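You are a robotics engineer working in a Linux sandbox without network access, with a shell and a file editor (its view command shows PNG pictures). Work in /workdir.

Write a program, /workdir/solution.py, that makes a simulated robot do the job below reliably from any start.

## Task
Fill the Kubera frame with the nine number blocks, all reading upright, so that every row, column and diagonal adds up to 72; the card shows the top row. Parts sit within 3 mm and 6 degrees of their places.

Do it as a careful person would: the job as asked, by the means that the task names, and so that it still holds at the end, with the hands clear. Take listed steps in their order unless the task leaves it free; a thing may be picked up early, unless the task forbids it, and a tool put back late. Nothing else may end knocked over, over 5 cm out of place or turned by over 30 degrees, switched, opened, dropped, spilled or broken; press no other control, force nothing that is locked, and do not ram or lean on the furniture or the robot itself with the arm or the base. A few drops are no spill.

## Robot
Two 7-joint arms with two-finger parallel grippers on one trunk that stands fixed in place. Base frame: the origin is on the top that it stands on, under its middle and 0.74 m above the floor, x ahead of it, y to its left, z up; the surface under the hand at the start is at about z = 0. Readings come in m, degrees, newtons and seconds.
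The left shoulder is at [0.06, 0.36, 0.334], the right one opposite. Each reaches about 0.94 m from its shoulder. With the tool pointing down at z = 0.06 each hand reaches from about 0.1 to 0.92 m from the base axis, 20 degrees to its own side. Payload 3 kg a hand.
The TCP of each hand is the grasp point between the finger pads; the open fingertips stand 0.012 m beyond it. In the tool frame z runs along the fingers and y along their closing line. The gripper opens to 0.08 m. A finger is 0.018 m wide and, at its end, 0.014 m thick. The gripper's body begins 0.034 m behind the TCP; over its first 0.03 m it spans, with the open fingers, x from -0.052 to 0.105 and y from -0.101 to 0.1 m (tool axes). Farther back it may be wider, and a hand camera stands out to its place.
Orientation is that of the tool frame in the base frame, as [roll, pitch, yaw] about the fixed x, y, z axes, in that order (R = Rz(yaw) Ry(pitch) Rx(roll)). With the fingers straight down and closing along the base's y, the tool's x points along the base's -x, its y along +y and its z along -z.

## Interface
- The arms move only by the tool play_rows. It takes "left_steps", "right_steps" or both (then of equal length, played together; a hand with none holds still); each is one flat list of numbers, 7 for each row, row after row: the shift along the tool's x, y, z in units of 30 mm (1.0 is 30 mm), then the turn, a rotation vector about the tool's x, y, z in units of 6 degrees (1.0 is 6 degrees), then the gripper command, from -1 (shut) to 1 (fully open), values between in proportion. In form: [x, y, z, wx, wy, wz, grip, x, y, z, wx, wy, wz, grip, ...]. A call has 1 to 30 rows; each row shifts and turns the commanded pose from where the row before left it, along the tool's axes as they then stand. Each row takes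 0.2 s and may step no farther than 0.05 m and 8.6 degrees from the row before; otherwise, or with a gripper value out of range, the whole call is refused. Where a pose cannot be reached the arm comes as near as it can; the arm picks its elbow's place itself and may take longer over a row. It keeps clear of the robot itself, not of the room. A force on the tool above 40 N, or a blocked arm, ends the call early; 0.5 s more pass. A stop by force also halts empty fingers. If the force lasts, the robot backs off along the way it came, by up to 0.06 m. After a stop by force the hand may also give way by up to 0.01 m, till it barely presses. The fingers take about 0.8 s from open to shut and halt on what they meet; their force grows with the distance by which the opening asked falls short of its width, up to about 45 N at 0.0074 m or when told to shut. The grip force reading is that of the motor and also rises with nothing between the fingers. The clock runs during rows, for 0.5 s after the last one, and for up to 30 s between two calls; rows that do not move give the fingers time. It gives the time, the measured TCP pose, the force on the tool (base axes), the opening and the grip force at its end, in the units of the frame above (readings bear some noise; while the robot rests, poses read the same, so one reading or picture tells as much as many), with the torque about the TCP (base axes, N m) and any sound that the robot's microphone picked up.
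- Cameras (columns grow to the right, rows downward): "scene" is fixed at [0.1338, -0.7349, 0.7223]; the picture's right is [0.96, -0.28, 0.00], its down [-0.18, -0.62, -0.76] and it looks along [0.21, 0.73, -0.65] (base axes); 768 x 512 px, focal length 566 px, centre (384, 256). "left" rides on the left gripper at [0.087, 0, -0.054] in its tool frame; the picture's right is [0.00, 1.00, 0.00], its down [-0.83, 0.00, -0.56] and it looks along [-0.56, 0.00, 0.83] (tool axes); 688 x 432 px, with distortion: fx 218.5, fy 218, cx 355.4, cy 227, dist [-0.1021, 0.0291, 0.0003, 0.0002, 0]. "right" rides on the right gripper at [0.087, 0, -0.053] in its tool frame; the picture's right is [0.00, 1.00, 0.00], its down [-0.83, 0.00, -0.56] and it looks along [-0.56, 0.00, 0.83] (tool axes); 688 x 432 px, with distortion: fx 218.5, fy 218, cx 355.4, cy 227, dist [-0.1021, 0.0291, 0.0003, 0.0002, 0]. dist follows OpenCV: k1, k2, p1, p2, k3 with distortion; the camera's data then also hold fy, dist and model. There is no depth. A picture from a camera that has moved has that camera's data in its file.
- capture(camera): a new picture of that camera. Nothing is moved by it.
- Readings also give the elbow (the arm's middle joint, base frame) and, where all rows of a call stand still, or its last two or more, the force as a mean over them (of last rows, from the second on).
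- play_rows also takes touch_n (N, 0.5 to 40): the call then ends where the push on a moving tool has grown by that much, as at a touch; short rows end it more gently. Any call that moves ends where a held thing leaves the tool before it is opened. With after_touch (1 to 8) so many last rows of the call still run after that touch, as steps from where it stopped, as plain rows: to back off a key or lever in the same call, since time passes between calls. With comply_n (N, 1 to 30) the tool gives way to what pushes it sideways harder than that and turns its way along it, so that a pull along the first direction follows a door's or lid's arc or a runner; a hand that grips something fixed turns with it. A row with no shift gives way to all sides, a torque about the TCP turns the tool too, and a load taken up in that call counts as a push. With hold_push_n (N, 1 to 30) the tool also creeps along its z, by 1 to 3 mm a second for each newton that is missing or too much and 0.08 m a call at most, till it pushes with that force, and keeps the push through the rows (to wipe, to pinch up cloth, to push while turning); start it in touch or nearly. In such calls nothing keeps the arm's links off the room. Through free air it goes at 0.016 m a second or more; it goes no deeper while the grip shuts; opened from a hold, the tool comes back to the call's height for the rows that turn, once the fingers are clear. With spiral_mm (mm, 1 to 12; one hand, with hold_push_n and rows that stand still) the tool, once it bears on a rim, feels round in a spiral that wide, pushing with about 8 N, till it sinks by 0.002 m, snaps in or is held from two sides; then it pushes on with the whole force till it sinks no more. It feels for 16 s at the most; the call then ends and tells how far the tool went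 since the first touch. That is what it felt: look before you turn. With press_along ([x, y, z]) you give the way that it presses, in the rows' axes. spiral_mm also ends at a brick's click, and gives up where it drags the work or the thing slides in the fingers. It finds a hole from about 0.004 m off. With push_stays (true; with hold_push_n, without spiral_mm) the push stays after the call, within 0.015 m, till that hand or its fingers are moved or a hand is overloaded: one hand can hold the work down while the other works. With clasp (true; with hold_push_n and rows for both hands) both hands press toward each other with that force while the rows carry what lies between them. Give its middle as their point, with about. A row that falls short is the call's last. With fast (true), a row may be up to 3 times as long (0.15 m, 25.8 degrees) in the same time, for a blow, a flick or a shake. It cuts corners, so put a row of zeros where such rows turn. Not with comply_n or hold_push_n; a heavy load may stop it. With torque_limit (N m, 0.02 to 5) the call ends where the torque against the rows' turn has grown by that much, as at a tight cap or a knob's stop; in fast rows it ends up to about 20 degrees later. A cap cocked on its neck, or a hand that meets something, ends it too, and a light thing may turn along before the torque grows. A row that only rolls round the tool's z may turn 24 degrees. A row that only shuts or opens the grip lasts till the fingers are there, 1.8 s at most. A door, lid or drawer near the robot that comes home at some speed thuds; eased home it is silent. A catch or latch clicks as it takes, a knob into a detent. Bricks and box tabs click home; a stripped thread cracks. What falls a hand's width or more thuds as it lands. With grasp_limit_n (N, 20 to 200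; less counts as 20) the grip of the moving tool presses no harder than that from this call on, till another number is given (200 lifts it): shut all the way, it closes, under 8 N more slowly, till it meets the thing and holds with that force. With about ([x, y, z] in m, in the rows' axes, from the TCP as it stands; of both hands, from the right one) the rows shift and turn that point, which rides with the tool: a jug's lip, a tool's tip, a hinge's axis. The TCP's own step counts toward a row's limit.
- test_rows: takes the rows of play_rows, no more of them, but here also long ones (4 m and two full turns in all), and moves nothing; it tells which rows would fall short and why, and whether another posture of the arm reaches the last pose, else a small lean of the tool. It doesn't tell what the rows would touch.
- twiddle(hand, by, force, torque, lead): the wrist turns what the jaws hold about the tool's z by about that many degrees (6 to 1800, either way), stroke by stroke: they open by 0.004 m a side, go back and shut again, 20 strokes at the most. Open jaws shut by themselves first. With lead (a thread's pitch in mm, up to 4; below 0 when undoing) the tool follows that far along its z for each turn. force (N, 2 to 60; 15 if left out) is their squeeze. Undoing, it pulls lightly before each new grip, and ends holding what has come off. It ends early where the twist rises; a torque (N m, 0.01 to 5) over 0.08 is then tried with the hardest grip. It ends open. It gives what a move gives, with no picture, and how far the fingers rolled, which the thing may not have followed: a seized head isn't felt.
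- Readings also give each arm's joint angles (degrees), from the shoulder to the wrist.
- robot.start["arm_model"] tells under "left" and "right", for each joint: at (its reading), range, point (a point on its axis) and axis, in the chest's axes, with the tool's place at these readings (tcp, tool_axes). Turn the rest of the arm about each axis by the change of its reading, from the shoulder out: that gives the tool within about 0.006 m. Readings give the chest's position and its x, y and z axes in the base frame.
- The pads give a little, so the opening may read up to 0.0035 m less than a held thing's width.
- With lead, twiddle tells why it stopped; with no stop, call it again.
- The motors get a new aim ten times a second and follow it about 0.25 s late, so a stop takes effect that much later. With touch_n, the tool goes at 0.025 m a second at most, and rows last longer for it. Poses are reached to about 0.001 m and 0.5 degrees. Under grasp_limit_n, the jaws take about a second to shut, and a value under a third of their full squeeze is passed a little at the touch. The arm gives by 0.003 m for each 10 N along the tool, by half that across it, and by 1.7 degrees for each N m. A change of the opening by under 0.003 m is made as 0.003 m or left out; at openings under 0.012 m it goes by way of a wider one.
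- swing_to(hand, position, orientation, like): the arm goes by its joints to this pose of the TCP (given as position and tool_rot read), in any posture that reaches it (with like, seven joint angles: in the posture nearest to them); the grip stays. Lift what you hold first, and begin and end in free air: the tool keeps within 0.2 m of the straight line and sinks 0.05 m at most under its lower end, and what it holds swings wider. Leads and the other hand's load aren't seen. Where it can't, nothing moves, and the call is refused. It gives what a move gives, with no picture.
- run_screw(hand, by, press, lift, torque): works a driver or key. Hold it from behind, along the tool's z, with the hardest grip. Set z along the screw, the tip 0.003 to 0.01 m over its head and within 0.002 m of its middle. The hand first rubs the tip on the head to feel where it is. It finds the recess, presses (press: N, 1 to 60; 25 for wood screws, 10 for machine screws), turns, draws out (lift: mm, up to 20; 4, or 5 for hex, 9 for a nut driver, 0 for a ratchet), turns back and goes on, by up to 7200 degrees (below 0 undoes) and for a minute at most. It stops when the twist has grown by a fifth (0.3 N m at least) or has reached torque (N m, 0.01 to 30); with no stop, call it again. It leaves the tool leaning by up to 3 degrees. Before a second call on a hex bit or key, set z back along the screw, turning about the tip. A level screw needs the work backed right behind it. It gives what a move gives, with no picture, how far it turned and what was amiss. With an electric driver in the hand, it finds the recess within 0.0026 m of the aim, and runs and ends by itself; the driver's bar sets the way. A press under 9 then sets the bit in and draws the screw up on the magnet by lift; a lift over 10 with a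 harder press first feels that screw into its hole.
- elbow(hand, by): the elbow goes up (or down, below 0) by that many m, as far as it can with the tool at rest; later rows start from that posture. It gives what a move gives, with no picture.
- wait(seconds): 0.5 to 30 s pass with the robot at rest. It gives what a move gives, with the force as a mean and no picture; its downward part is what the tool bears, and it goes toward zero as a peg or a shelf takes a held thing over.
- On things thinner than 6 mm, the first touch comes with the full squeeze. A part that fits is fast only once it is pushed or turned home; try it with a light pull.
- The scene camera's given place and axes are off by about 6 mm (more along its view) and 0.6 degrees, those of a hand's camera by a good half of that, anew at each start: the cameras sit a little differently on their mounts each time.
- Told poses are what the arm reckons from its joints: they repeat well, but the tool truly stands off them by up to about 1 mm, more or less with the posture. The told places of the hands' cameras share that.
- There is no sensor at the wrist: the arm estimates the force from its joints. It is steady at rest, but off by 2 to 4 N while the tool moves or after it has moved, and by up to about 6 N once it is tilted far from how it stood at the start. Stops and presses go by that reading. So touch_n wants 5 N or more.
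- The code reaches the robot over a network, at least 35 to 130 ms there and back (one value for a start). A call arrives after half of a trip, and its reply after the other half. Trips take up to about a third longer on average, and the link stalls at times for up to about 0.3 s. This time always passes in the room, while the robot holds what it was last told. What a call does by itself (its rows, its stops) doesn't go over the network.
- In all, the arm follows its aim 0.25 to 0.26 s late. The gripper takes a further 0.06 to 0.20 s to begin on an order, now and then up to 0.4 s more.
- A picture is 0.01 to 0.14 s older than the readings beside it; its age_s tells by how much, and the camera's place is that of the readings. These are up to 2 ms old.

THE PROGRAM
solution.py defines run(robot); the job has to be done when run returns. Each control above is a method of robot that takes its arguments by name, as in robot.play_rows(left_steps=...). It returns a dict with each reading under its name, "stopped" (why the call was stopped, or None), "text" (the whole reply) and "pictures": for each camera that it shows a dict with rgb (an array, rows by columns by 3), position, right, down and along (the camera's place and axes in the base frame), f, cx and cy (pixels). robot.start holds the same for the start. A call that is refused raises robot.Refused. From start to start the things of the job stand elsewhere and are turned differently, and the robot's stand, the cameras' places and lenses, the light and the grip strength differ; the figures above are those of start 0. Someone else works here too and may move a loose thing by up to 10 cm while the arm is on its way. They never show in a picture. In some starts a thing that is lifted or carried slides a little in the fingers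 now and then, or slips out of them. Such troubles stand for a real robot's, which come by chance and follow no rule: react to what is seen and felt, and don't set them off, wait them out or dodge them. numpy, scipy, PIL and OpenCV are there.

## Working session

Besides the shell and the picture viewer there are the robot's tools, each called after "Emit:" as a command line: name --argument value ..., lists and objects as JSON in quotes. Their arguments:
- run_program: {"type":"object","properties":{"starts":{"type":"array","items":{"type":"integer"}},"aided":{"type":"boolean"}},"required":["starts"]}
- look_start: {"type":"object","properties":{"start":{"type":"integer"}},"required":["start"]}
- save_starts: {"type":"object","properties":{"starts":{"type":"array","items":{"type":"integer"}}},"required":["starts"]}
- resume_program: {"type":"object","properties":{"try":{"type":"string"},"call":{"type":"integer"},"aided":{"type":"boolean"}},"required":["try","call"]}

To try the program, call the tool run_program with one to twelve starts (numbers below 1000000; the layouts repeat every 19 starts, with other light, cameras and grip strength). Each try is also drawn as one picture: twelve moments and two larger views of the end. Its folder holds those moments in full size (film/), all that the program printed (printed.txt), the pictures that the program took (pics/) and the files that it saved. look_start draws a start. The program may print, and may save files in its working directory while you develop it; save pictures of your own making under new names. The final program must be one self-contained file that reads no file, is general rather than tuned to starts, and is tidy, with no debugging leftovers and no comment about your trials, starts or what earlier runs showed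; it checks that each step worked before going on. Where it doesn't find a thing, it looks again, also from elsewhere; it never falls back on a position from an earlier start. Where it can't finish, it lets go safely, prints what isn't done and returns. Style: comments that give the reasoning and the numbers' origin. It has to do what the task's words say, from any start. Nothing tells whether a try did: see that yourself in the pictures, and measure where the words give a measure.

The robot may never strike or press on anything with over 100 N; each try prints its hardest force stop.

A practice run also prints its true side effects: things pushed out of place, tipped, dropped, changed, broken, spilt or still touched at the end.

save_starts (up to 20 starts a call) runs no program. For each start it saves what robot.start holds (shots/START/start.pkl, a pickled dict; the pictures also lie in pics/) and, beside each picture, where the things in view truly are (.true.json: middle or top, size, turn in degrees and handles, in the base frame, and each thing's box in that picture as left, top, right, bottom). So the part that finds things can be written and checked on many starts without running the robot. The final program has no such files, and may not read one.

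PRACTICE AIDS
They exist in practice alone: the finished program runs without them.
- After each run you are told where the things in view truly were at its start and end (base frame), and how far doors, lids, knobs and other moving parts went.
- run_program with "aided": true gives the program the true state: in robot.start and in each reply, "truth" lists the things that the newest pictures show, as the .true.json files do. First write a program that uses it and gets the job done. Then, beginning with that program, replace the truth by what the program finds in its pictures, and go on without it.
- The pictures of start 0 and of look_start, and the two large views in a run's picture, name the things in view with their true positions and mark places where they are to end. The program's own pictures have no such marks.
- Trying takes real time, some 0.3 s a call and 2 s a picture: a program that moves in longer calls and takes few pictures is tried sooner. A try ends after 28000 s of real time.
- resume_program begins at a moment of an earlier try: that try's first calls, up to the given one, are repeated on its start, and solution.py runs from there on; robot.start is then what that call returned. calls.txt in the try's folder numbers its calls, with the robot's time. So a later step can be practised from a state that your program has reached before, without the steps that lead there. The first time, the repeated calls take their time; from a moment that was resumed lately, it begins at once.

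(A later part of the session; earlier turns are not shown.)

View /workdir/pics/m0.png

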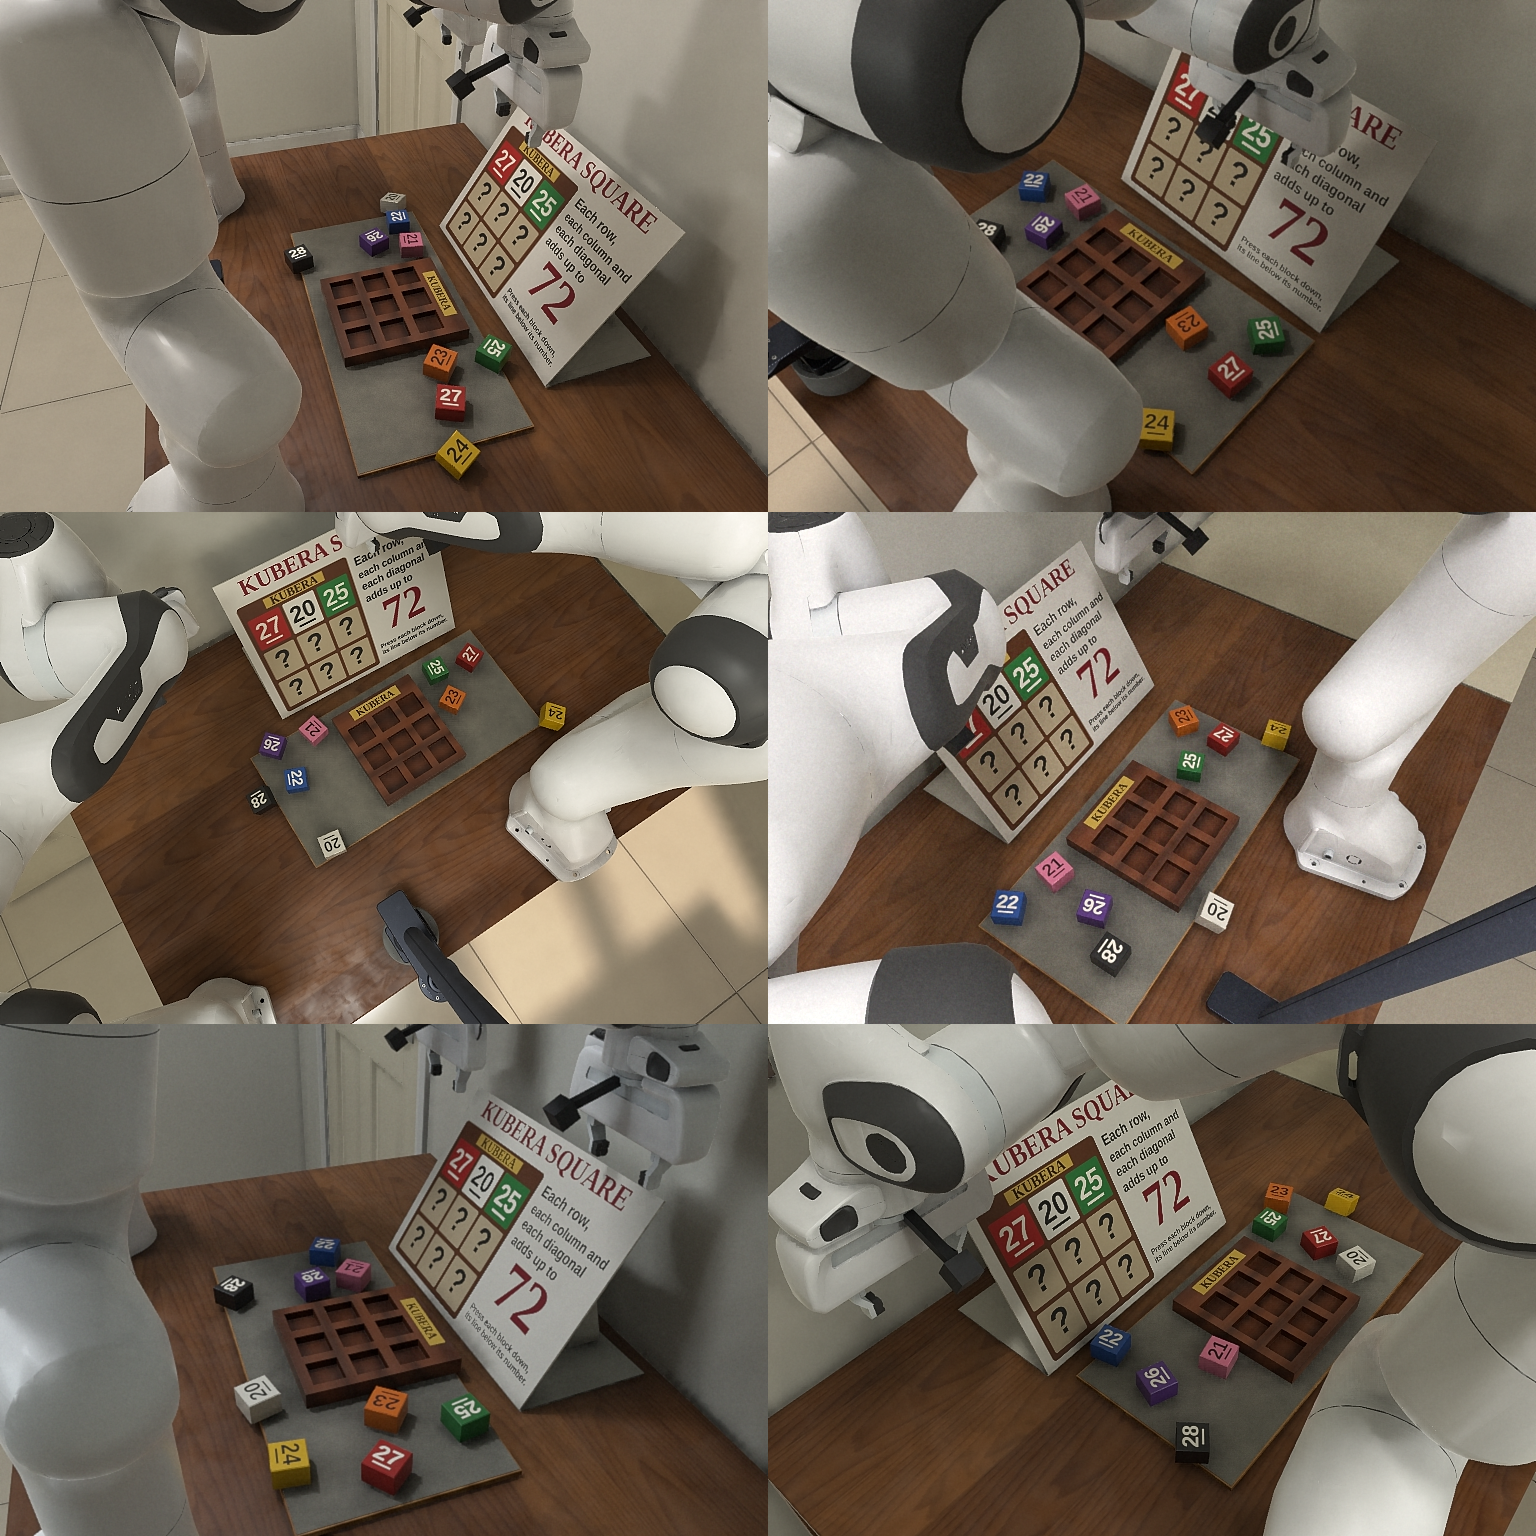

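View /workdir/pics/m1.png

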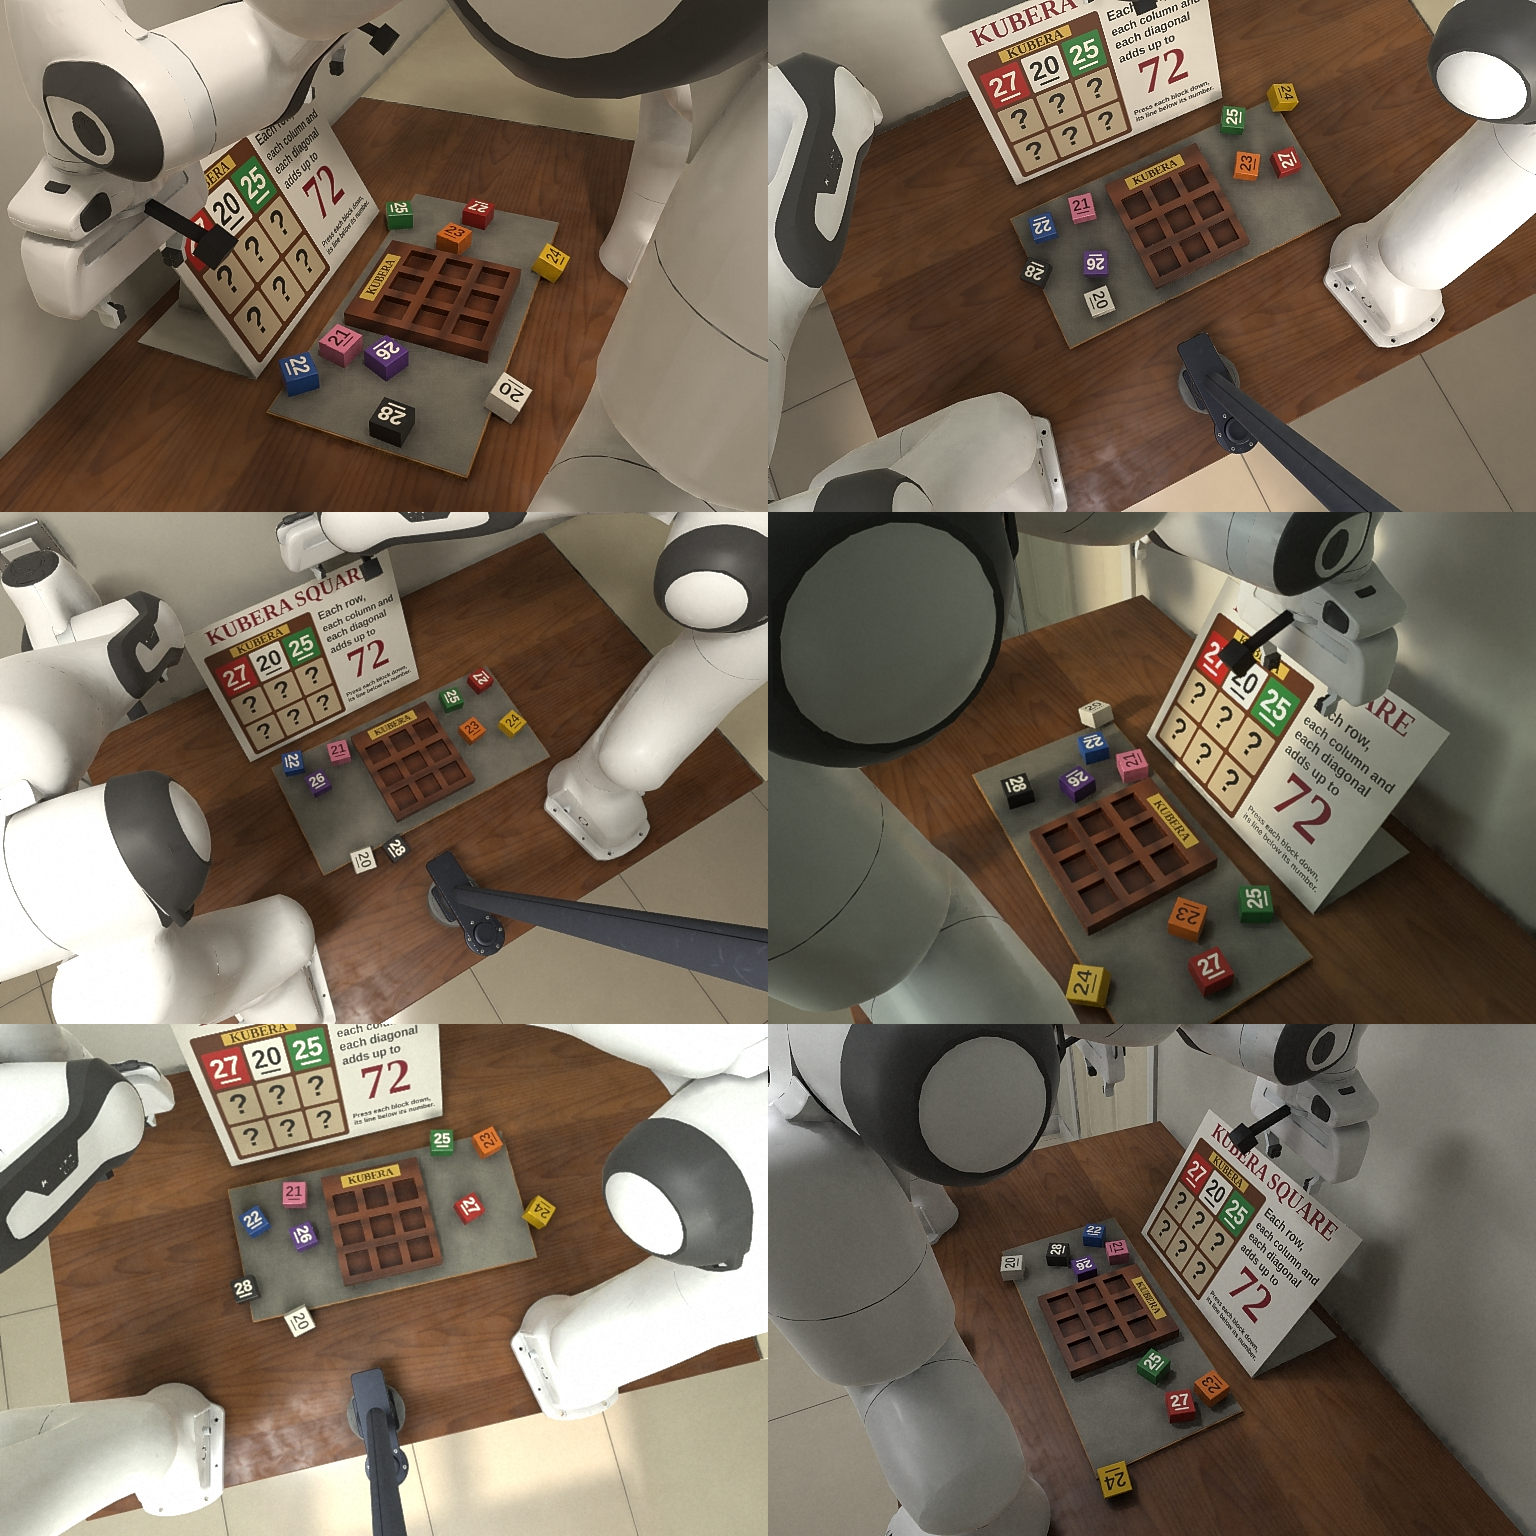

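View /workdir/pics/m2.png

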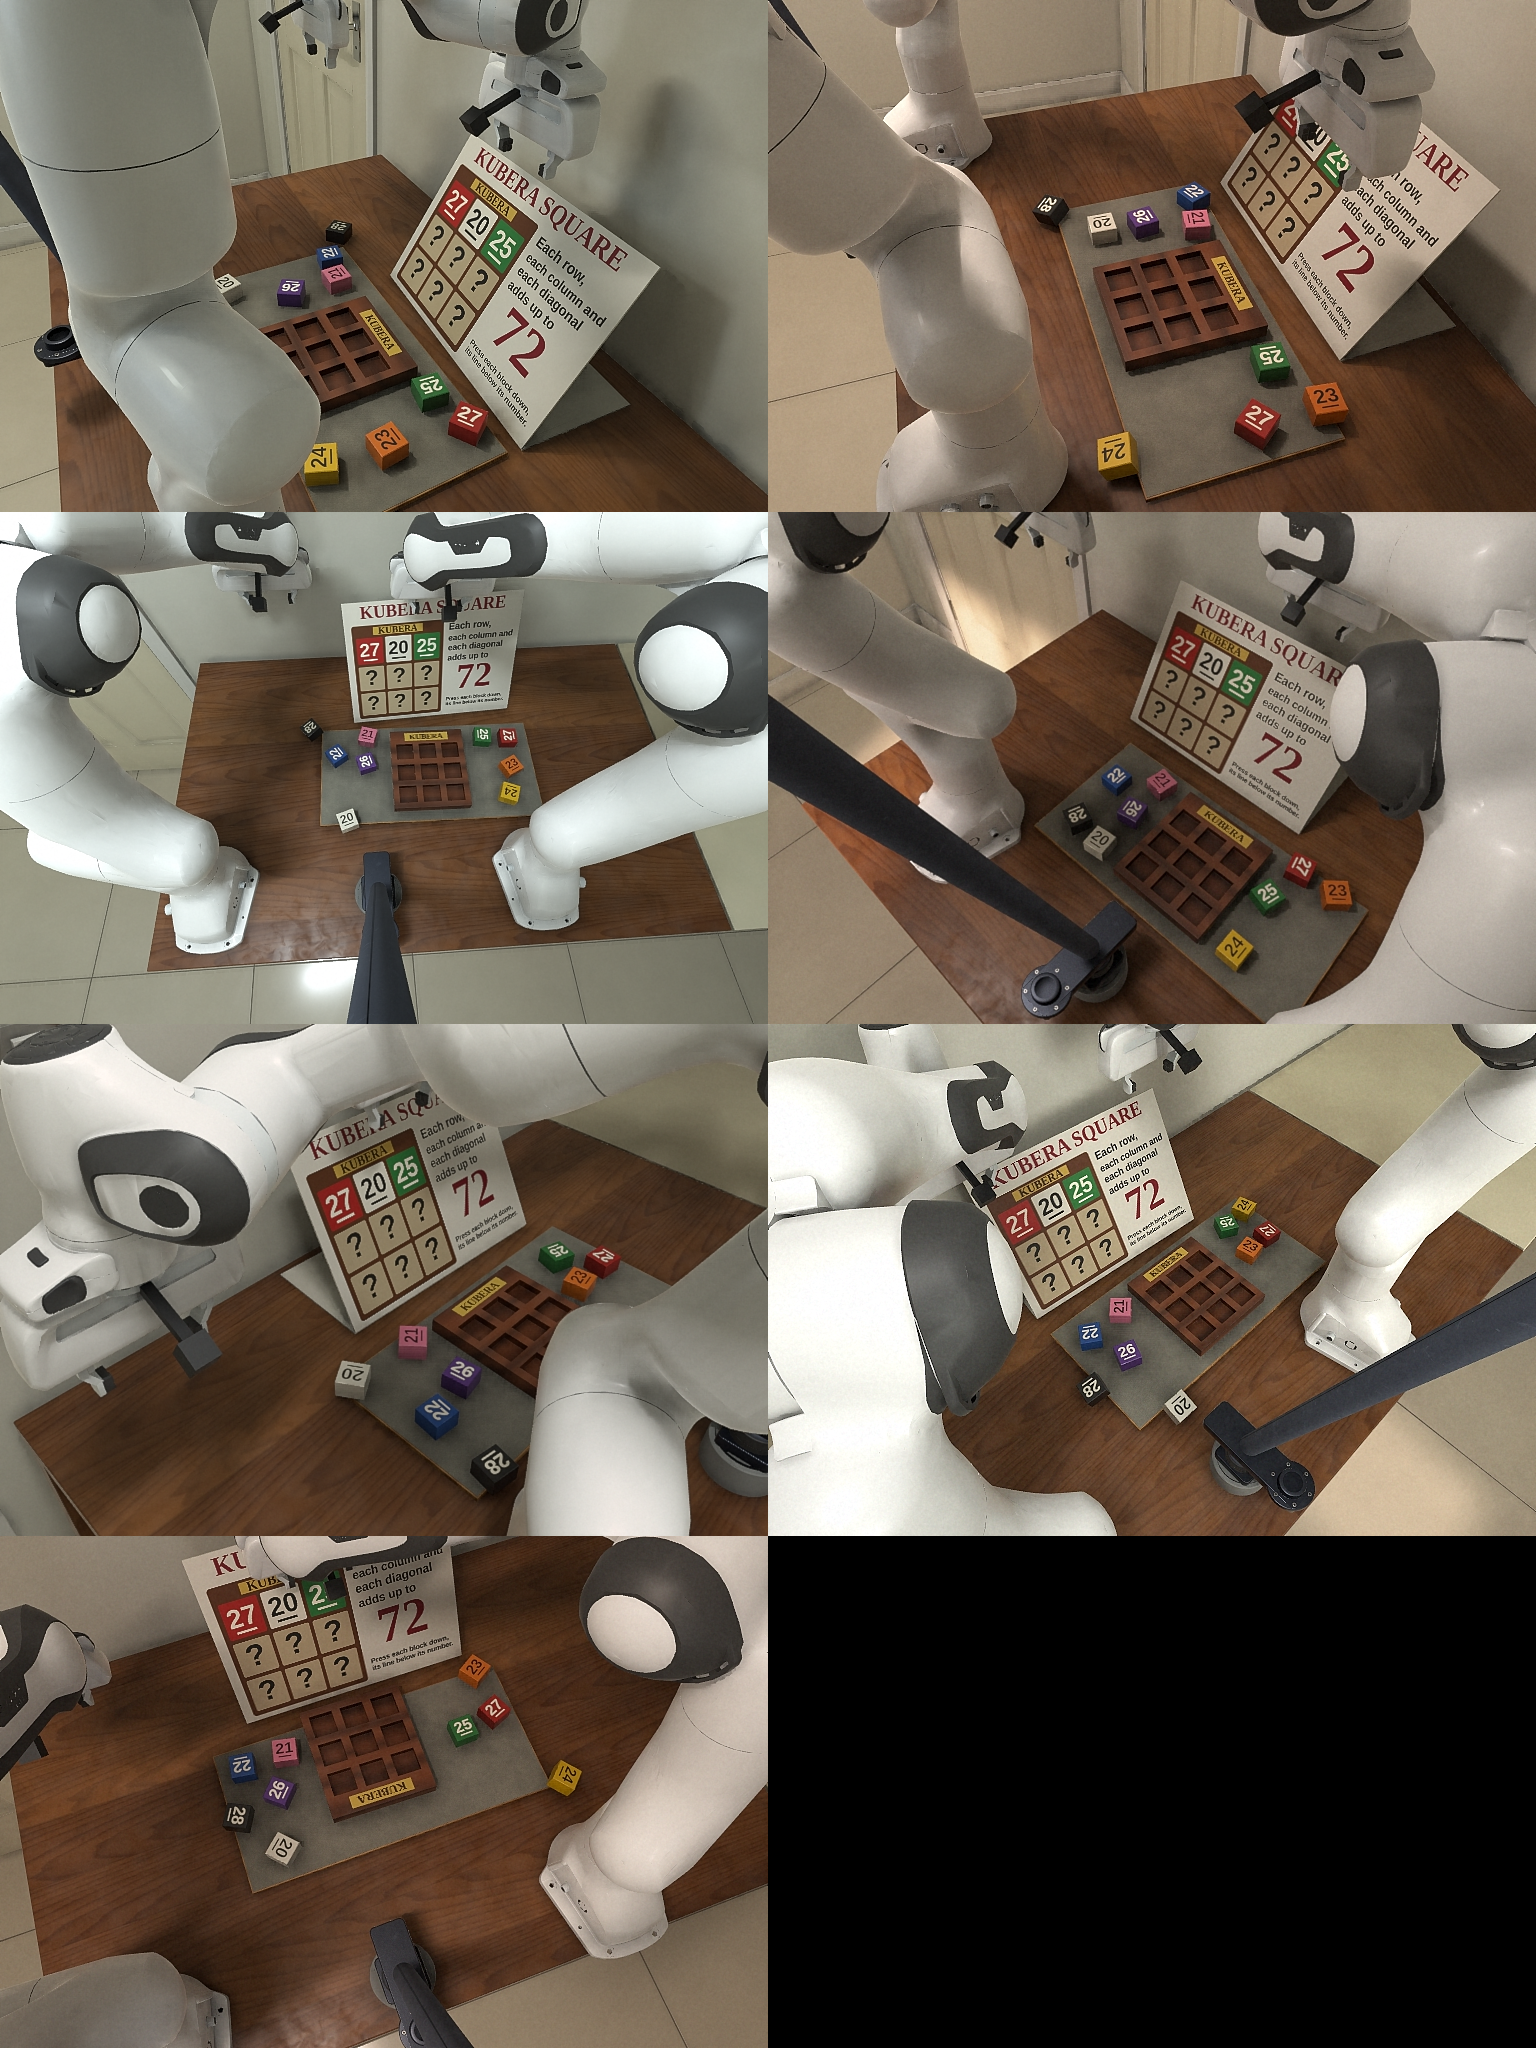

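```bash
cd /workdir; cat > truth.py <<'E'
import json,pickle
def truth(s):
    T={}
    for c in ['scene','right','left']:
        for t in json.load(open(f'shots/{s}/pics/000_{c}.true.json'))['things']:
            T[t['name']]=t
    return T
if __name__=='__main__':
  for s in range(19):
    T=truth(s); d=pickle.load(open(f'shots/{s}/start.pkl','rb'))
    print(s,'L',d['left_position'],'R',d['right_position'],d['right_tool_rot'],d['chest position'], d['arm_model']['right']['point'][0])
    print('   ',' | '.join(f"{n.split()[0][:6]} {t['centre'][0]:.3f} {t['centre'][1]:.3f} {t['centre'][2]:.3f} y{t['yaw']:.0f}"+(f" T{t['tilt']}" if t['tilt'] else '') for n,t in T.items()))
    print('   ',{tuple(t['size']) for t in T.values()}) if s<3 else None
E
python3 truth.py
```

```text
0 L [0.5958, 0.3265, 0.292] R [0.5186, -0.0861, 0.3412] [180.0, -0.1, -180.0] [-0.0, -0.0001, 0.3341] [0.06, -0.36, 0.0]
    kubera 0.335 -0.085 0.021 y-90 | red 0.359 -0.294 0.024 y-24 | white 0.429 0.206 0.020 y47 T11 | green 0.457 -0.229 0.024 y-143 | blue 0.417 0.137 0.024 y82 | yellow 0.339 -0.371 0.021 y30 T13 | purple 0.354 0.090 0.024 y-160 | orange 0.371 -0.223 0.024 y48 | black 0.206 0.083 0.024 y13 | pink 0.419 0.060 0.024 y-102 | number 0.605 -0.083 0.133 y-88 | grey 0.335 -0.085 0.005 y-90
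    {(0.42, 0.193, 0.265), (0.184, 0.208, 0.024), (0.041, 0.041, 0.03), (0.54, 0.26, 0.009)}
1 L [0.6782, 0.1566, 0.31] R [0.4836, -0.3033, 0.2735] [-180.0, 0.0, -179.9] [0.0001, 0.0001, 0.334] [0.06, -0.36, 0.0]
    kubera 0.335 -0.185 0.021 y-90 | red 0.335 -0.407 0.024 y-6 | green 0.415 -0.404 0.024 y50 | blue 0.390 0.043 0.024 y-54 | yellow 0.213 -0.389 0.024 y-53 | purple 0.337 -0.040 0.024 y-170 | orange 0.351 -0.318 0.024 y168 | black 0.269 0.015 0.024 y-66 | pink 0.419 -0.040 0.024 y-102 | number 0.593 -0.248 0.133 y-94 | grey 0.335 -0.185 0.005 y-90
    {(0.42, 0.193, 0.265), (0.184, 0.208, 0.024), (0.041, 0.041, 0.03), (0.54, 0.26, 0.009)}
2 L [0.5251, 0.1301, 0.332] R [0.5175, -0.306, 0.3452] [-180.0, 0.0, -180.0] [-0.0, -0.0001, 0.3341] [0.06, -0.36, 0.0]
    kubera 0.326 -0.188 0.021 y-90 | red 0.394 -0.410 0.024 y-69 | white 0.215 0.033 0.024 y81 | green 0.408 -0.333 0.024 y173 | blue 0.360 0.026 0.024 y158 | yellow 0.196 -0.475 0.021 y42 T13 | purple 0.446 0.030 0.024 y42 | orange 0.335 -0.325 0.024 y-60 | black 0.364 0.103 0.019 y85 T15 | pink 0.430 -0.054 0.024 y13 | number 0.582 -0.228 0.133 y-92 | grey 0.326 -0.188 0.005 y-90
    {(0.42, 0.193, 0.265), (0.184, 0.208, 0.024), (0.041, 0.041, 0.03), (0.54, 0.26, 0.009)}
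3 L [0.4847, 0.0184, 0.3218] R [0.4893, -0.4603, 0.2819] [-180.0, 0.0, 180.0] [0.0, -0.0, 0.334] [0.06, -0.36, 0.0]
    kubera 0.285 -0.185 0.021 y-90 | red 0.285 -0.407 0.024 y-6 | white 0.136 -0.119 0.020 y11 T17 | green 0.302 -0.325 0.024 y-69 | blue 0.388 0.042 0.024 y-151 | yellow 0.213 -0.471 0.020 y13 T15 | purple 0.283 -0.026 0.024 y18 | orange 0.366 -0.404 0.024 y-34 | black 0.224 0.016 0.024 y91 | pink 0.369 -0.040 0.024 y-102 | number 0.566 -0.255 0.133 y-90 | grey 0.285 -0.185 0.005 y-90
4 L [0.6306, 0.2636, 0.2588] R [0.6423, -0.1884, 0.2935] [-180.0, 0.0, 180.0] [-0.0001, -0.0001, 0.334] [0.06, -0.36, 0.0]
    kubera 0.368 -0.073 0.021 y-90 | red 0.321 -0.296 0.024 y-51 | white 0.210 -0.144 0.024 y105 | green 0.434 -0.256 0.024 y-170 | blue 0.383 0.162 0.024 y149 | yellow 0.222 -0.256 0.024 y-98 | purple 0.338 0.077 0.024 y-170 | orange 0.351 -0.213 0.024 y140 | black 0.223 0.093 0.024 y-142 | pink 0.405 0.080 0.024 y137 | number 0.600 -0.035 0.133 y-88 | grey 0.336 -0.068 0.005 y-90
5 L [0.5028, 0.4453, 0.2982] R [0.5526, -0.0879, 0.3328] [180.0, -0.1, -180.0] [0.0001, 0.0001, 0.3339] [0.06, -0.36, 0.0]
    kubera 0.335 0.015 0.021 y-90 | red 0.342 -0.149 0.024 y64 | white 0.274 -0.143 0.024 y-19 | green 0.427 -0.135 0.024 y91 | blue 0.455 0.224 0.024 y-167 | yellow 0.367 -0.270 0.020 y-176 T19 | purple 0.365 0.233 0.024 y-21 | orange 0.454 -0.203 0.024 y-158 | black 0.274 0.274 0.024 y-52 | pink 0.328 0.144 0.024 y-78 | number 0.592 0.098 0.133 y-90 | grey 0.335 0.015 0.005 y-90
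6 L [0.5155, 0.2171, 0.2664] R [0.5274, -0.1979, 0.3013] [180.0, 0.1, -179.9] [-0.0002, 0.0, 0.334] [0.06, -0.36, 0.0]
    kubera 0.335 -0.135 0.021 y-90 | red 0.335 -0.357 0.024 y-6 | white 0.191 0.014 0.021 y-10 T16 | green 0.458 -0.307 0.024 y118 | blue 0.448 0.076 0.024 y134 | yellow 0.196 -0.271 0.022 y-95 T21 | purple 0.354 0.009 0.024 y66 | orange 0.351 -0.273 0.024 y165 | black 0.308 0.104 0.024 y-4 | pink 0.419 0.010 0.024 y-102 | number 0.602 -0.123 0.133 y-90 | grey 0.335 -0.135 0.005 y-90
7 L [0.4747, 0.3406, 0.3362] R [0.5656, -0.1174, 0.2968] [-180.0, 0.0, -180.0] [-0.0001, 0.0001, 0.334] [0.06, -0.36, 0.0]
    kubera 0.285 -0.085 0.021 y-90 | red 0.285 -0.307 0.024 y-6 | white 0.203 0.104 0.024 y176 | green 0.401 -0.260 0.024 y-32 | blue 0.367 0.137 0.024 y82 | yellow 0.402 -0.366 0.021 y166 T17 | purple 0.266 0.081 0.024 y65 | orange 0.310 -0.240 0.024 y-35 | black 0.298 0.181 0.024 y42 | pink 0.369 0.060 0.024 y-102 | number 0.560 -0.064 0.133 y-92 | grey 0.285 -0.085 0.005 y-90
8 L [0.5562, 0.3261, 0.2614] R [0.5385, -0.0799, 0.3585] [180.0, 0.0, -180.0] [0.0, -0.0, 0.334] [0.06, -0.36, 0.0]
    kubera 0.287 -0.078 0.021 y-92 | red 0.374 -0.307 0.024 y7 | white 0.152 0.114 0.022 y169 T20 | green 0.365 -0.225 0.024 y171 | blue 0.401 0.143 0.024 y164 | yellow 0.250 -0.307 0.024 y-76 | purple 0.336 0.118 0.024 y-89 | orange 0.279 -0.223 0.024 y-82 | black 0.140 0.047 0.020 y-171 T16 | pink 0.375 0.049 0.024 y-104 | number 0.554 0.011 0.133 y-90 | grey 0.287 -0.078 0.005 y-92
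9 L [0.5594, 0.2535, 0.2742] R [0.5098, -0.2237, 0.3244] [-180.0, 0.0, -180.0] [-0.0, 0.0001, 0.334] [0.06, -0.36, 0.0]
    kubera 0.328 -0.123 0.021 y-90 | red 0.328 -0.345 0.024 y-6 | white 0.436 0.156 0.022 y10 T19 | green 0.434 -0.298 0.024 y58 | blue 0.391 0.081 0.024 y170 | yellow 0.191 -0.281 0.023 y48 T18 | purple 0.331 0.022 0.024 y-170 | orange 0.344 -0.270 0.024 y127 | black 0.245 0.059 0.024 y-98 | pink 0.424 0.011 0.024 y77 | number 0.593 -0.131 0.133 y-89 | grey 0.328 -0.123 0.005 y-90
10 L [0.4759, 0.2606, 0.2958] R [0.6021, -0.1425, 0.3277] [180.0, 0.0, 179.9] [-0.0002, 0.0, 0.334] [0.06, -0.36, 0.0]
    kubera 0.335 -0.085 0.021 y-90 | red 0.321 -0.250 0.024 y-162 | white 0.188 0.099 0.020 y-166 T19 | green 0.458 -0.231 0.024 y-102 | blue 0.385 0.143 0.024 y-70 | yellow 0.286 -0.376 0.020 y42 T12 | purple 0.337 0.060 0.024 y-170 | orange 0.439 -0.315 0.024 y15 | black 0.264 0.183 0.024 y-84 | pink 0.419 0.060 0.024 y-102 | number 0.612 -0.038 0.133 y-89 | grey 0.335 -0.085 0.005 y-90
11 L [0.4754, 0.2958, 0.2798] R [0.5891, -0.1938, 0.3499] [180.0, 0.0, 180.0] [-0.0002, -0.0, 0.3338] [0.06, -0.36, 0.0]
    kubera 0.328 -0.089 0.021 y-88 | red 0.369 -0.313 0.024 y-15 | white 0.200 0.103 0.024 y73 | green 0.361 -0.227 0.024 y28 | blue 0.383 0.127 0.024 y-32 | yellow 0.228 -0.379 0.020 y173 T17 | purple 0.330 0.040 0.024 y180 | orange 0.430 -0.305 0.024 y102 | black 0.295 0.103 0.024 y63 | pink 0.408 0.059 0.024 y-100 | number 0.595 -0.089 0.133 y-87 | grey 0.328 -0.089 0.005 y-88
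12 L [0.4444, 0.3226, 0.3446] R [0.5613, -0.1472, 0.3152] [180.0, 0.0, -180.0] [0.0, 0.0, 0.334] [0.06, -0.36, 0.0]
    kubera 0.270 -0.107 0.021 y-90 | red 0.387 -0.315 0.024 y-55 | white 0.165 0.118 0.024 y-72 | green 0.369 -0.244 0.024 y174 | blue 0.364 0.123 0.024 y83 | yellow 0.185 -0.285 0.024 y69 | purple 0.265 0.058 0.024 y149 | orange 0.272 -0.297 0.024 y96 | black 0.422 0.214 0.015 y132 | pink 0.351 0.059 0.024 y92 | number 0.543 -0.165 0.133 y-93 | grey 0.285 -0.100 0.005 y-89
13 L [0.5195, 0.1739, 0.3397] R [0.4623, -0.2901, 0.3288] [-180.0, 0.0, 180.0] [-0.0001, -0.0001, 0.3339] [0.06, -0.36, 0.0]
    kubera 0.335 -0.185 0.021 y-90 | red 0.363 -0.411 0.024 y-54 | white 0.269 -0.002 0.024 y178 | green 0.417 -0.330 0.024 y173 | blue 0.439 0.027 0.024 y-68 | yellow 0.188 -0.399 0.020 y168 T18 | purple 0.337 -0.008 0.024 y96 | orange 0.456 -0.411 0.024 y-8 | black 0.198 0.072 0.022 y-138 T18 | pink 0.419 -0.040 0.024 y-102 | number 0.610 -0.132 0.133 y-89 | grey 0.335 -0.185 0.005 y-90
14 L [0.6385, 0.2088, 0.2521] R [0.5366, -0.1582, 0.302] [-180.0, 0.0, -180.0] [0.0001, -0.0, 0.3338] [0.06, -0.36, 0.0]
    kubera 0.291 -0.142 0.021 y-91 | red 0.364 -0.353 0.024 y-3 | white 0.168 0.063 0.024 y-72 | green 0.371 -0.288 0.024 y172 | blue 0.339 0.086 0.024 y34 | yellow 0.212 -0.328 0.024 y68 | purple 0.313 0.014 0.024 y16 | orange 0.282 -0.346 0.024 y-64 | black 0.421 0.151 0.020 y127 T11 | pink 0.388 0.006 0.024 y-107 | number 0.553 -0.165 0.133 y-87 | grey 0.291 -0.142 0.005 y-91
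15 L [0.4226, 0.512, 0.3121] R [0.5802, 0.0518, 0.3091] [180.0, 0.0, 180.0] [-0.0001, 0.0, 0.334] [0.06, -0.36, 0.0]Traceback (most recent call last):
  File "/workdir/truth.py", line 12, in <module>
    print('   ',' | '.join(f"{n.split()[0][:6]} {t['centre'][0]:.3f} {t['centre'][1]:.3f} {t['centre'][2]:.3f} y{t['yaw']:.0f}"+(f" T{t['tilt']}" if t['tilt'] else '') for n,t in T.items()))
                ~~~~~~~~~~^^^^^^^^^^^^^^^^^^^^^^^^^^^^^^^^^^^^^^^^^^^^^^^^^^^^^^^^^^^^^^^^^^^^^^^^^^^^^^^^^^^^^^^^^^^^^^^^^^^^^^^^^^^^^^^^^^^^^^^^^^^^^^^^^^^^^^^^^^^^^^^^^^^^^^^^^^^^^^^^^^^
  File "/workdir/truth.py", line 12, in <genexpr>
    print('   ',' | '.join(f"{n.split()[0][:6]} {t['centre'][0]:.3f} {t['centre'][1]:.3f} {t['centre'][2]:.3f} y{t['yaw']:.0f}"+(f" T{t['tilt']}" if t['tilt'] else '') for n,t in T.items()))
                                                                                                                 ~^^^^^^^
KeyError: 'yaw'
```

Emit:
look_start --start 18

```text
t: 0.0
left_position: [0.4555, 0.3237, 0.2997]
left_tool_rot: [180.0, 0.0, 180.0]
left_wrist_force: [0.0, 0.0, 0.0]
left_torque: [0.0, 0.0, 0.0]
left_opening: 0.08
left_finger_force: 0.0
left_joint angles: [3.2, -24.2, 2.0, 148.6, 1.0, 55.5, 4.5]
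left_elbow: [0.0058, 0.3601, 0.6561]
right_position: [0.5731, -0.0789, 0.2611]
right_tool_rot: [180.0, 0.0, -180.0]
right_wrist_force: [0.0, 0.0, 0.0]
right_torque: [0.0, 0.0, 0.0]
right_opening: 0.08
right_finger_force: 0.1
right_joint angles: [24.5, 10.6, 4.4, 115.9, -1.0, 53.6, 29.4]
right_elbow: [0.184, -0.2969, 0.63]
chest position: [0.0002, -0.0003, 0.334]
chest axes: [[1.0, 0.0, 0.0], [0.0, 1.0, 0.0], [0.0, 0.0, 1.0]]
pictures: runs/002_start18/pics/000_scene.png, runs/002_start18/pics/000_right.png, runs/002_start18/pics/000_left.png
```

```bash
cd /workdir; sed -i "s/t\['yaw'\]:/t.get('yaw',999):/; s/if t\['tilt'\]/if t.get('tilt')/; s/for s in range(19)/for s in range(15,19)/" truth.py; python3 truth.py
```

```text
15 L [0.4226, 0.512, 0.3121] R [0.5802, 0.0518, 0.3091] [180.0, 0.0, 180.0] [-0.0001, 0.0, 0.334] [0.06, -0.36, 0.0]
    kubera 0.237 0.001 0.021 y-89 | red 0.347 -0.142 0.024 y-168 | white 0.152 0.145 0.024 y-83 | green 0.269 -0.130 0.024 y-16 | blue 0.268 0.219 0.024 y-1 | yellow 0.162 -0.144 0.024 y0 | purple 0.236 0.146 0.024 y-169 | orange 0.348 -0.211 0.024 y-49 | black 0.160 0.211 0.024 y160 | pink 0.318 0.148 0.024 y-101 | number 0.509 0.113 0.133 y-89 | door 0.672 0.861 0.281 y999
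16 L [0.4041, 0.5462, 0.3146] R [0.5702, 0.0499, 0.3148] [180.0, 0.0, -179.9] [0.0002, 0.0001, 0.334] [0.06, -0.36, 0.0]
    kubera 0.335 0.015 0.021 y-90 | red 0.335 -0.207 0.024 y-6 | white 0.441 0.271 0.024 y33 | green 0.397 -0.163 0.024 y74 | blue 0.316 0.236 0.024 y-4 | purple 0.337 0.160 0.024 y-170 | orange 0.331 -0.130 0.024 y-80 | black 0.211 0.247 0.024 y81 | pink 0.432 0.158 0.024 y-48 | number 0.608 -0.023 0.133 y-92 | grey 0.335 0.015 0.005 y-90
17 L [0.5512, 0.0983, 0.2972] R [0.5177, -0.2761, 0.359] [180.0, 0.0, -180.0] [-0.0, 0.0, 0.334] [0.06, -0.36, 0.0]
    kubera 0.285 -0.185 0.021 y-90 | red 0.285 -0.407 0.024 y-6 | white 0.136 0.009 0.019 y89 T15 | green 0.361 -0.359 0.024 y64 | blue 0.349 0.035 0.024 y58 | yellow 0.368 -0.425 0.024 y-75 | purple 0.271 0.010 0.024 y-109 | orange 0.281 -0.344 0.024 y-169 | black 0.263 0.098 0.021 y80 T17 | pink 0.354 -0.045 0.024 y-43 | number 0.545 -0.133 0.133 y-93 | grey 0.285 -0.185 0.005 y-90
18 L [0.4555, 0.3237, 0.2997] R [0.5731, -0.0789, 0.2611] [180.0, 0.0, -180.0] [0.0002, -0.0003, 0.334] [0.06, -0.36, 0.0]
    kubera 0.374 -0.074 0.021 y88 | red 0.366 -0.312 0.024 y-68 | white 0.253 0.114 0.024 y133 | green 0.351 -0.246 0.024 y-88 | blue 0.417 0.137 0.024 y82 | yellow 0.209 -0.376 0.020 y133 T11 | purple 0.351 0.091 0.024 y-41 | orange 0.454 -0.312 0.024 y-58 | black 0.332 0.169 0.024 y153 | pink 0.419 0.060 0.024 y-102 | number 0.603 -0.101 0.133 y-90 | grey 0.335 -0.085 0.005 y-90
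```

View /workdir/runs/002_start18/pics/000_scene.png

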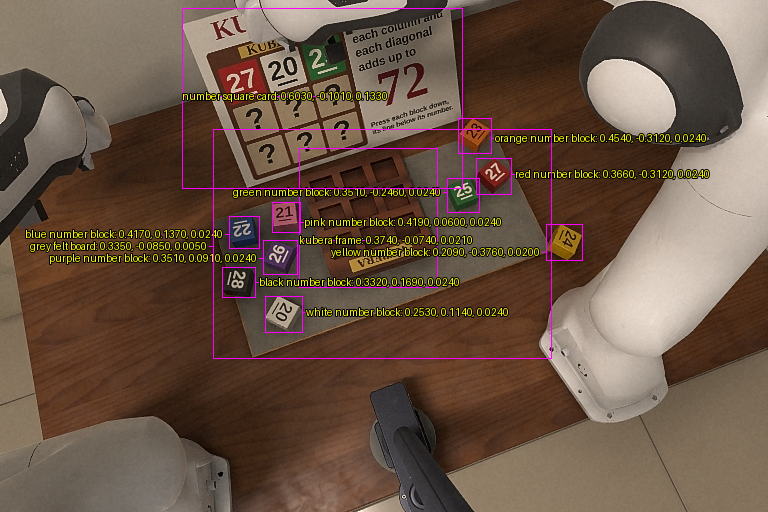

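Emit:
save_starts --starts '[19,37,38,56,1019,20,21]'

```text
shots/19: start.pkl, pics/000_scene.true.json, pics/000_right.true.json, pics/000_left.true.json
shots/37: start.pkl, pics/000_scene.true.json, pics/000_right.true.json, pics/000_left.true.json
shots/38: start.pkl, pics/000_scene.true.json, pics/000_right.true.json, pics/000_left.true.json
shots/56: start.pkl, pics/000_scene.true.json, pics/000_right.true.json, pics/000_left.true.json
shots/1019: start.pkl, pics/000_scene.true.json, pics/000_right.true.json, pics/000_left.true.json
shots/20: start.pkl, pics/000_scene.true.json, pics/000_right.true.json, pics/000_left.true.json
shots/21: start.pkl, pics/000_scene.true.json, pics/000_right.true.json, pics/000_left.true.json
```

```bash
cd /workdir; sed -i "s/for s in range(15,19)/for s in [19,38,37,56,1019,20,21]/" truth.py; python3 truth.py; python3 -c "
from PIL import Image
W=Image.new('RGB',(688*2,432*3))
for i,s in enumerate([19,37,38,56,1019,20]):
    W.paste(Image.open(f'shots/{s}/pics/000_right.png'),(688*(i%2),432*(i//2)))
W.save('pics/m3.png')
import pickle
for s in [0,1,2,3,4,5,6,19,37,38]:
    d=pickle.load(open(f'shots/{s}/start.pkl','rb'))
    for c in ['right','left']:
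        v=d['pictures'][c]; print(s,c,v['rgb'].shape,v['f'],v['fy'],v['cx'],v['cy'],v['dist'],v['model'],(v['position']-d[c+'_position']).round(4),v['along'])
"; python3 -c "import torch" ; python3 -c "import mujoco"; python3 -c "import sklearn"; python3 -c "import matplotlib"; find / -name "*.ttf" 2>/dev/null | head -20
```

```text
19 L [0.5054, 0.3697, 0.2901] R [0.5954, -0.1854, 0.3281] [-180.0, 0.0, -180.0] [-0.0001, -0.0001, 0.3339] [0.06, -0.36, 0.0]
    kubera 0.335 -0.085 0.021 y-90 | red 0.359 -0.294 0.024 y-24 | white 0.429 0.206 0.020 y47 T11 | green 0.457 -0.229 0.024 y-143 | blue 0.417 0.137 0.024 y82 | yellow 0.339 -0.371 0.021 y30 T13 | purple 0.354 0.090 0.024 y-160 | orange 0.371 -0.223 0.024 y48 | black 0.206 0.083 0.024 y13 | pink 0.419 0.060 0.024 y-102 | number 0.605 -0.083 0.133 y-88 | grey 0.335 -0.085 0.005 y-90
38 L [0.5535, 0.3005, 0.3256] R [0.5906, -0.1819, 0.2633] [-180.0, 0.1, -179.9] [-0.0001, -0.0001, 0.3339] [0.06, -0.36, 0.0]
    kubera 0.335 -0.085 0.021 y-90 | red 0.359 -0.294 0.024 y-24 | white 0.429 0.206 0.020 y47 T11 | green 0.457 -0.229 0.024 y-143 | blue 0.417 0.137 0.024 y82 | yellow 0.339 -0.371 0.021 y30 T13 | purple 0.354 0.090 0.024 y-160 | orange 0.371 -0.223 0.024 y48 | pink 0.419 0.060 0.024 y-102 | number 0.605 -0.083 0.133 y-88 | grey 0.335 -0.085 0.005 y-90
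37 L [0.4382, 0.3403, 0.3366] R [0.6281, -0.1875, 0.2994] [-180.0, 0.1, -180.0] [0.0, -0.0001, 0.3339] [0.06, -0.36, 0.0]
    kubera 0.374 -0.074 0.021 y88 | red 0.366 -0.312 0.024 y-68 | white 0.253 0.114 0.024 y133 | green 0.351 -0.246 0.024 y-88 | blue 0.417 0.137 0.024 y82 | yellow 0.209 -0.376 0.020 y133 T11 | purple 0.351 0.091 0.024 y-41 | orange 0.454 -0.312 0.024 y-58 | black 0.332 0.169 0.024 y153 | pink 0.419 0.060 0.024 y-102 | number 0.603 -0.101 0.133 y-90 | grey 0.335 -0.085 0.005 y-90
56 L [0.5665, 0.3232, 0.3439] R [0.498, -0.1559, 0.3138] [-180.0, 0.0, -179.9] [0.0, -0.0001, 0.3341] [0.06, -0.36, 0.0]
    kubera 0.374 -0.074 0.021 y89 | red 0.366 -0.312 0.024 y-68 | white 0.253 0.114 0.024 y133 | green 0.351 -0.246 0.024 y-88 | blue 0.417 0.137 0.024 y82 | yellow 0.209 -0.376 0.020 y133 T11 | purple 0.351 0.091 0.024 y-41 | orange 0.454 -0.312 0.024 y-57 | black 0.332 0.169 0.024 y153 | pink 0.419 0.060 0.024 y-102 | number 0.603 -0.101 0.133 y-90 | grey 0.335 -0.085 0.005 y-90
1019 L [0.5523, 0.3994, 0.2933] R [0.5611, -0.1423, 0.3146] [180.0, 0.1, 180.0] [0.0001, -0.0001, 0.3338] [0.06, -0.36, 0.0]
    kubera 0.270 -0.107 0.021 y-90 | red 0.387 -0.315 0.024 y-55 | white 0.165 0.118 0.024 y-72 | green 0.369 -0.244 0.024 y174 | blue 0.364 0.123 0.024 y83 | yellow 0.185 -0.285 0.024 y69 | purple 0.265 0.058 0.024 y149 | orange 0.272 -0.297 0.024 y96 | black 0.422 0.214 0.015 y132 | pink 0.351 0.059 0.024 y92 | number 0.543 -0.165 0.133 y-93 | door 0.722 0.761 0.281 y999 | grey 0.285 -0.100 0.005 y-89
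20 L [0.5016, 0.1869, 0.355] R [0.471, -0.325, 0.3292] [180.0, 0.0, 180.0] [-0.0, 0.0001, 0.3341] [0.06, -0.36, 0.0]
    kubera 0.335 -0.185 0.021 y-90 | red 0.335 -0.407 0.024 y-6 | white 0.240 0.106 0.020 y-100 T16 | green 0.415 -0.404 0.024 y50 | blue 0.390 0.043 0.024 y-54 | yellow 0.213 -0.389 0.024 y-53 | purple 0.337 -0.040 0.024 y-170 | orange 0.351 -0.318 0.024 y168 | black 0.269 0.015 0.024 y-66 | pink 0.419 -0.040 0.024 y-102 | number 0.593 -0.248 0.133 y-94 | grey 0.335 -0.185 0.005 y-90
21 L [0.6426, 0.1808, 0.3381] R [0.5088, -0.3335, 0.3067] [180.0, 0.0, 180.0] [-0.0, -0.0, 0.334] [0.06, -0.36, 0.0]
    kubera 0.326 -0.188 0.021 y-90 | red 0.394 -0.410 0.024 y-69 | white 0.215 0.033 0.024 y81 | green 0.408 -0.333 0.024 y173 | blue 0.360 0.026 0.024 y158 | yellow 0.196 -0.475 0.021 y42 T13 | purple 0.446 0.030 0.024 y42 | orange 0.335 -0.325 0.024 y-60 | black 0.364 0.103 0.019 y85 T15 | pink 0.430 -0.054 0.024 y13 | number 0.582 -0.228 0.133 y-92 | grey 0.326 -0.188 0.005 y-90
0 right (432, 688, 3) 218.5 218.0 355.4 227.0 [-0.1021  0.0291  0.0003  0.0002  0.    ] radial [-0.0868 -0.0001  0.0537] [ 5.610e-01  5.000e-04 -8.278e-01]
0 left (432, 688, 3) 218.5 218.0 355.4 227.0 [-0.1021  0.0291  0.0003  0.0002  0.    ] radial [-0.086  -0.0002  0.0538] [ 5.617e-01  7.000e-04 -8.274e-01]
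1 right (432, 688, 3) 218.5 218.0 355.4 227.0 [-0.1021  0.0291  0.0003  0.0002  0.    ] radial [-0.0869  0.0001  0.054 ] [ 0.5619  0.0013 -0.8272]
1 left (432, 688, 3) 218.5 218.0 355.4 227.0 [-0.1021  0.0291  0.0003  0.0002  0.    ] radial [-0.0862 -0.0008  0.0539] [ 5.610e-01  8.000e-04 -8.278e-01]
2 right (432, 688, 3) 218.5 218.0 355.4 227.0 [-0.1021  0.0291  0.0003  0.0002  0.    ] radial [-0.0866  0.      0.0537] [ 5.631e-01 -6.000e-04 -8.264e-01]
2 left (432, 688, 3) 218.5 218.0 355.4 227.0 [-0.1021  0.0291  0.0003  0.0002  0.    ] radial [-0.0859  0.0002  0.0537] [ 0.5627 -0.001  -0.8266]
3 right (432, 688, 3) 218.5 218.0 355.4 227.0 [-0.1021  0.0291  0.0003  0.0002  0.    ] radial [-0.0865 -0.0003  0.0537] [ 5.625e-01  8.000e-04 -8.267e-01]
3 left (432, 688, 3) 218.5 218.0 355.4 227.0 [-0.1021  0.0291  0.0003  0.0002  0.    ] radial [-0.0868  0.0006  0.0539] [ 0.5615  0.001  -0.8275]
4 right (432, 688, 3) 218.5 218.0 355.4 227.0 [-0.1021  0.0291  0.0003  0.0002  0.    ] radial [-0.0867 -0.0004  0.0538] [ 5.632e-01  6.000e-04 -8.263e-01]
4 left (432, 688, 3) 218.5 218.0 355.4 227.0 [-0.1021  0.0291  0.0003  0.0002  0.    ] radial [-0.086   0.0006  0.0538] [ 5.638e-01  6.000e-04 -8.259e-01]
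5 right (432, 688, 3) 218.5 218.0 355.4 227.0 [-0.1021  0.0291  0.0003  0.0002  0.    ] radial [-0.0869  0.0003  0.0538] [ 5.617e-01 -3.000e-04 -8.273e-01]
5 left (432, 688, 3) 218.5 218.0 355.4 227.0 [-0.1021  0.0291  0.0003  0.0002  0.    ] radial [-0.0862 -0.0007  0.0539] [ 0.5612  0.0009 -0.8277]
6 right (432, 688, 3) 218.5 218.0 355.4 227.0 [-0.1021  0.0291  0.0003  0.0002  0.    ] radial [-0.087  -0.0007  0.0536] [ 5.631e-01  8.000e-04 -8.264e-01]
6 left (432, 688, 3) 218.5 218.0 355.4 227.0 [-0.1021  0.0291  0.0003  0.0002  0.    ] radial [-0.0856 -0.0004  0.0543] [ 0.5599  0.0025 -0.8286]
19 right (432, 688, 3) 218.5 218.0 355.4 227.0 [-0.1021  0.0291  0.0003  0.0002  0.    ] radial [-0.087  -0.0006  0.0536] [ 0.5629 -0.0024 -0.8265]
19 left (432, 688, 3) 218.5 218.0 355.4 227.0 [-0.1021  0.0291  0.0003  0.0002  0.    ] radial [-0.086  -0.0001  0.0537] [ 0.5646 -0.002  -0.8254]
37 right (432, 688, 3) 218.5 218.0 355.4 227.0 [-0.1021  0.0291  0.0003  0.0002  0.    ] radial [-0.0865 -0.0005  0.0536] [ 5.626e-01  6.000e-04 -8.267e-01]
37 left (432, 688, 3) 218.5 218.0 355.4 227.0 [-0.1021  0.0291  0.0003  0.0002  0.    ] radial [-0.087   0.0008  0.0537] [ 5.620e-01  6.000e-04 -8.271e-01]
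38 right (432, 688, 3) 218.5 218.0 355.4 227.0 [-0.1021  0.0291  0.0003  0.0002  0.    ] radial [-0.0865  0.      0.0539] [ 5.626e-01 -1.000e-04 -8.267e-01]
38 left (432, 688, 3) 218.5 218.0 355.4 227.0 [-0.1021  0.0291  0.0003  0.0002  0.    ] radial [-0.0873  0.0001  0.0542] [ 0.5613 -0.001  -0.8276]
  File "<string>", line 1, in <module>
    import torch
ModuleNotFoundError: No module named 'torch'
Traceback (most recent call last):
  File "<string>", line 1, in <module>
    import sklearn
ModuleNotFoundError: No module named 'sklearn'
Traceback (most recent call last):
  File "<string>", line 1, in <module>
    import matplotlib
ModuleNotFoundError: No module named 'matplotlib'
```

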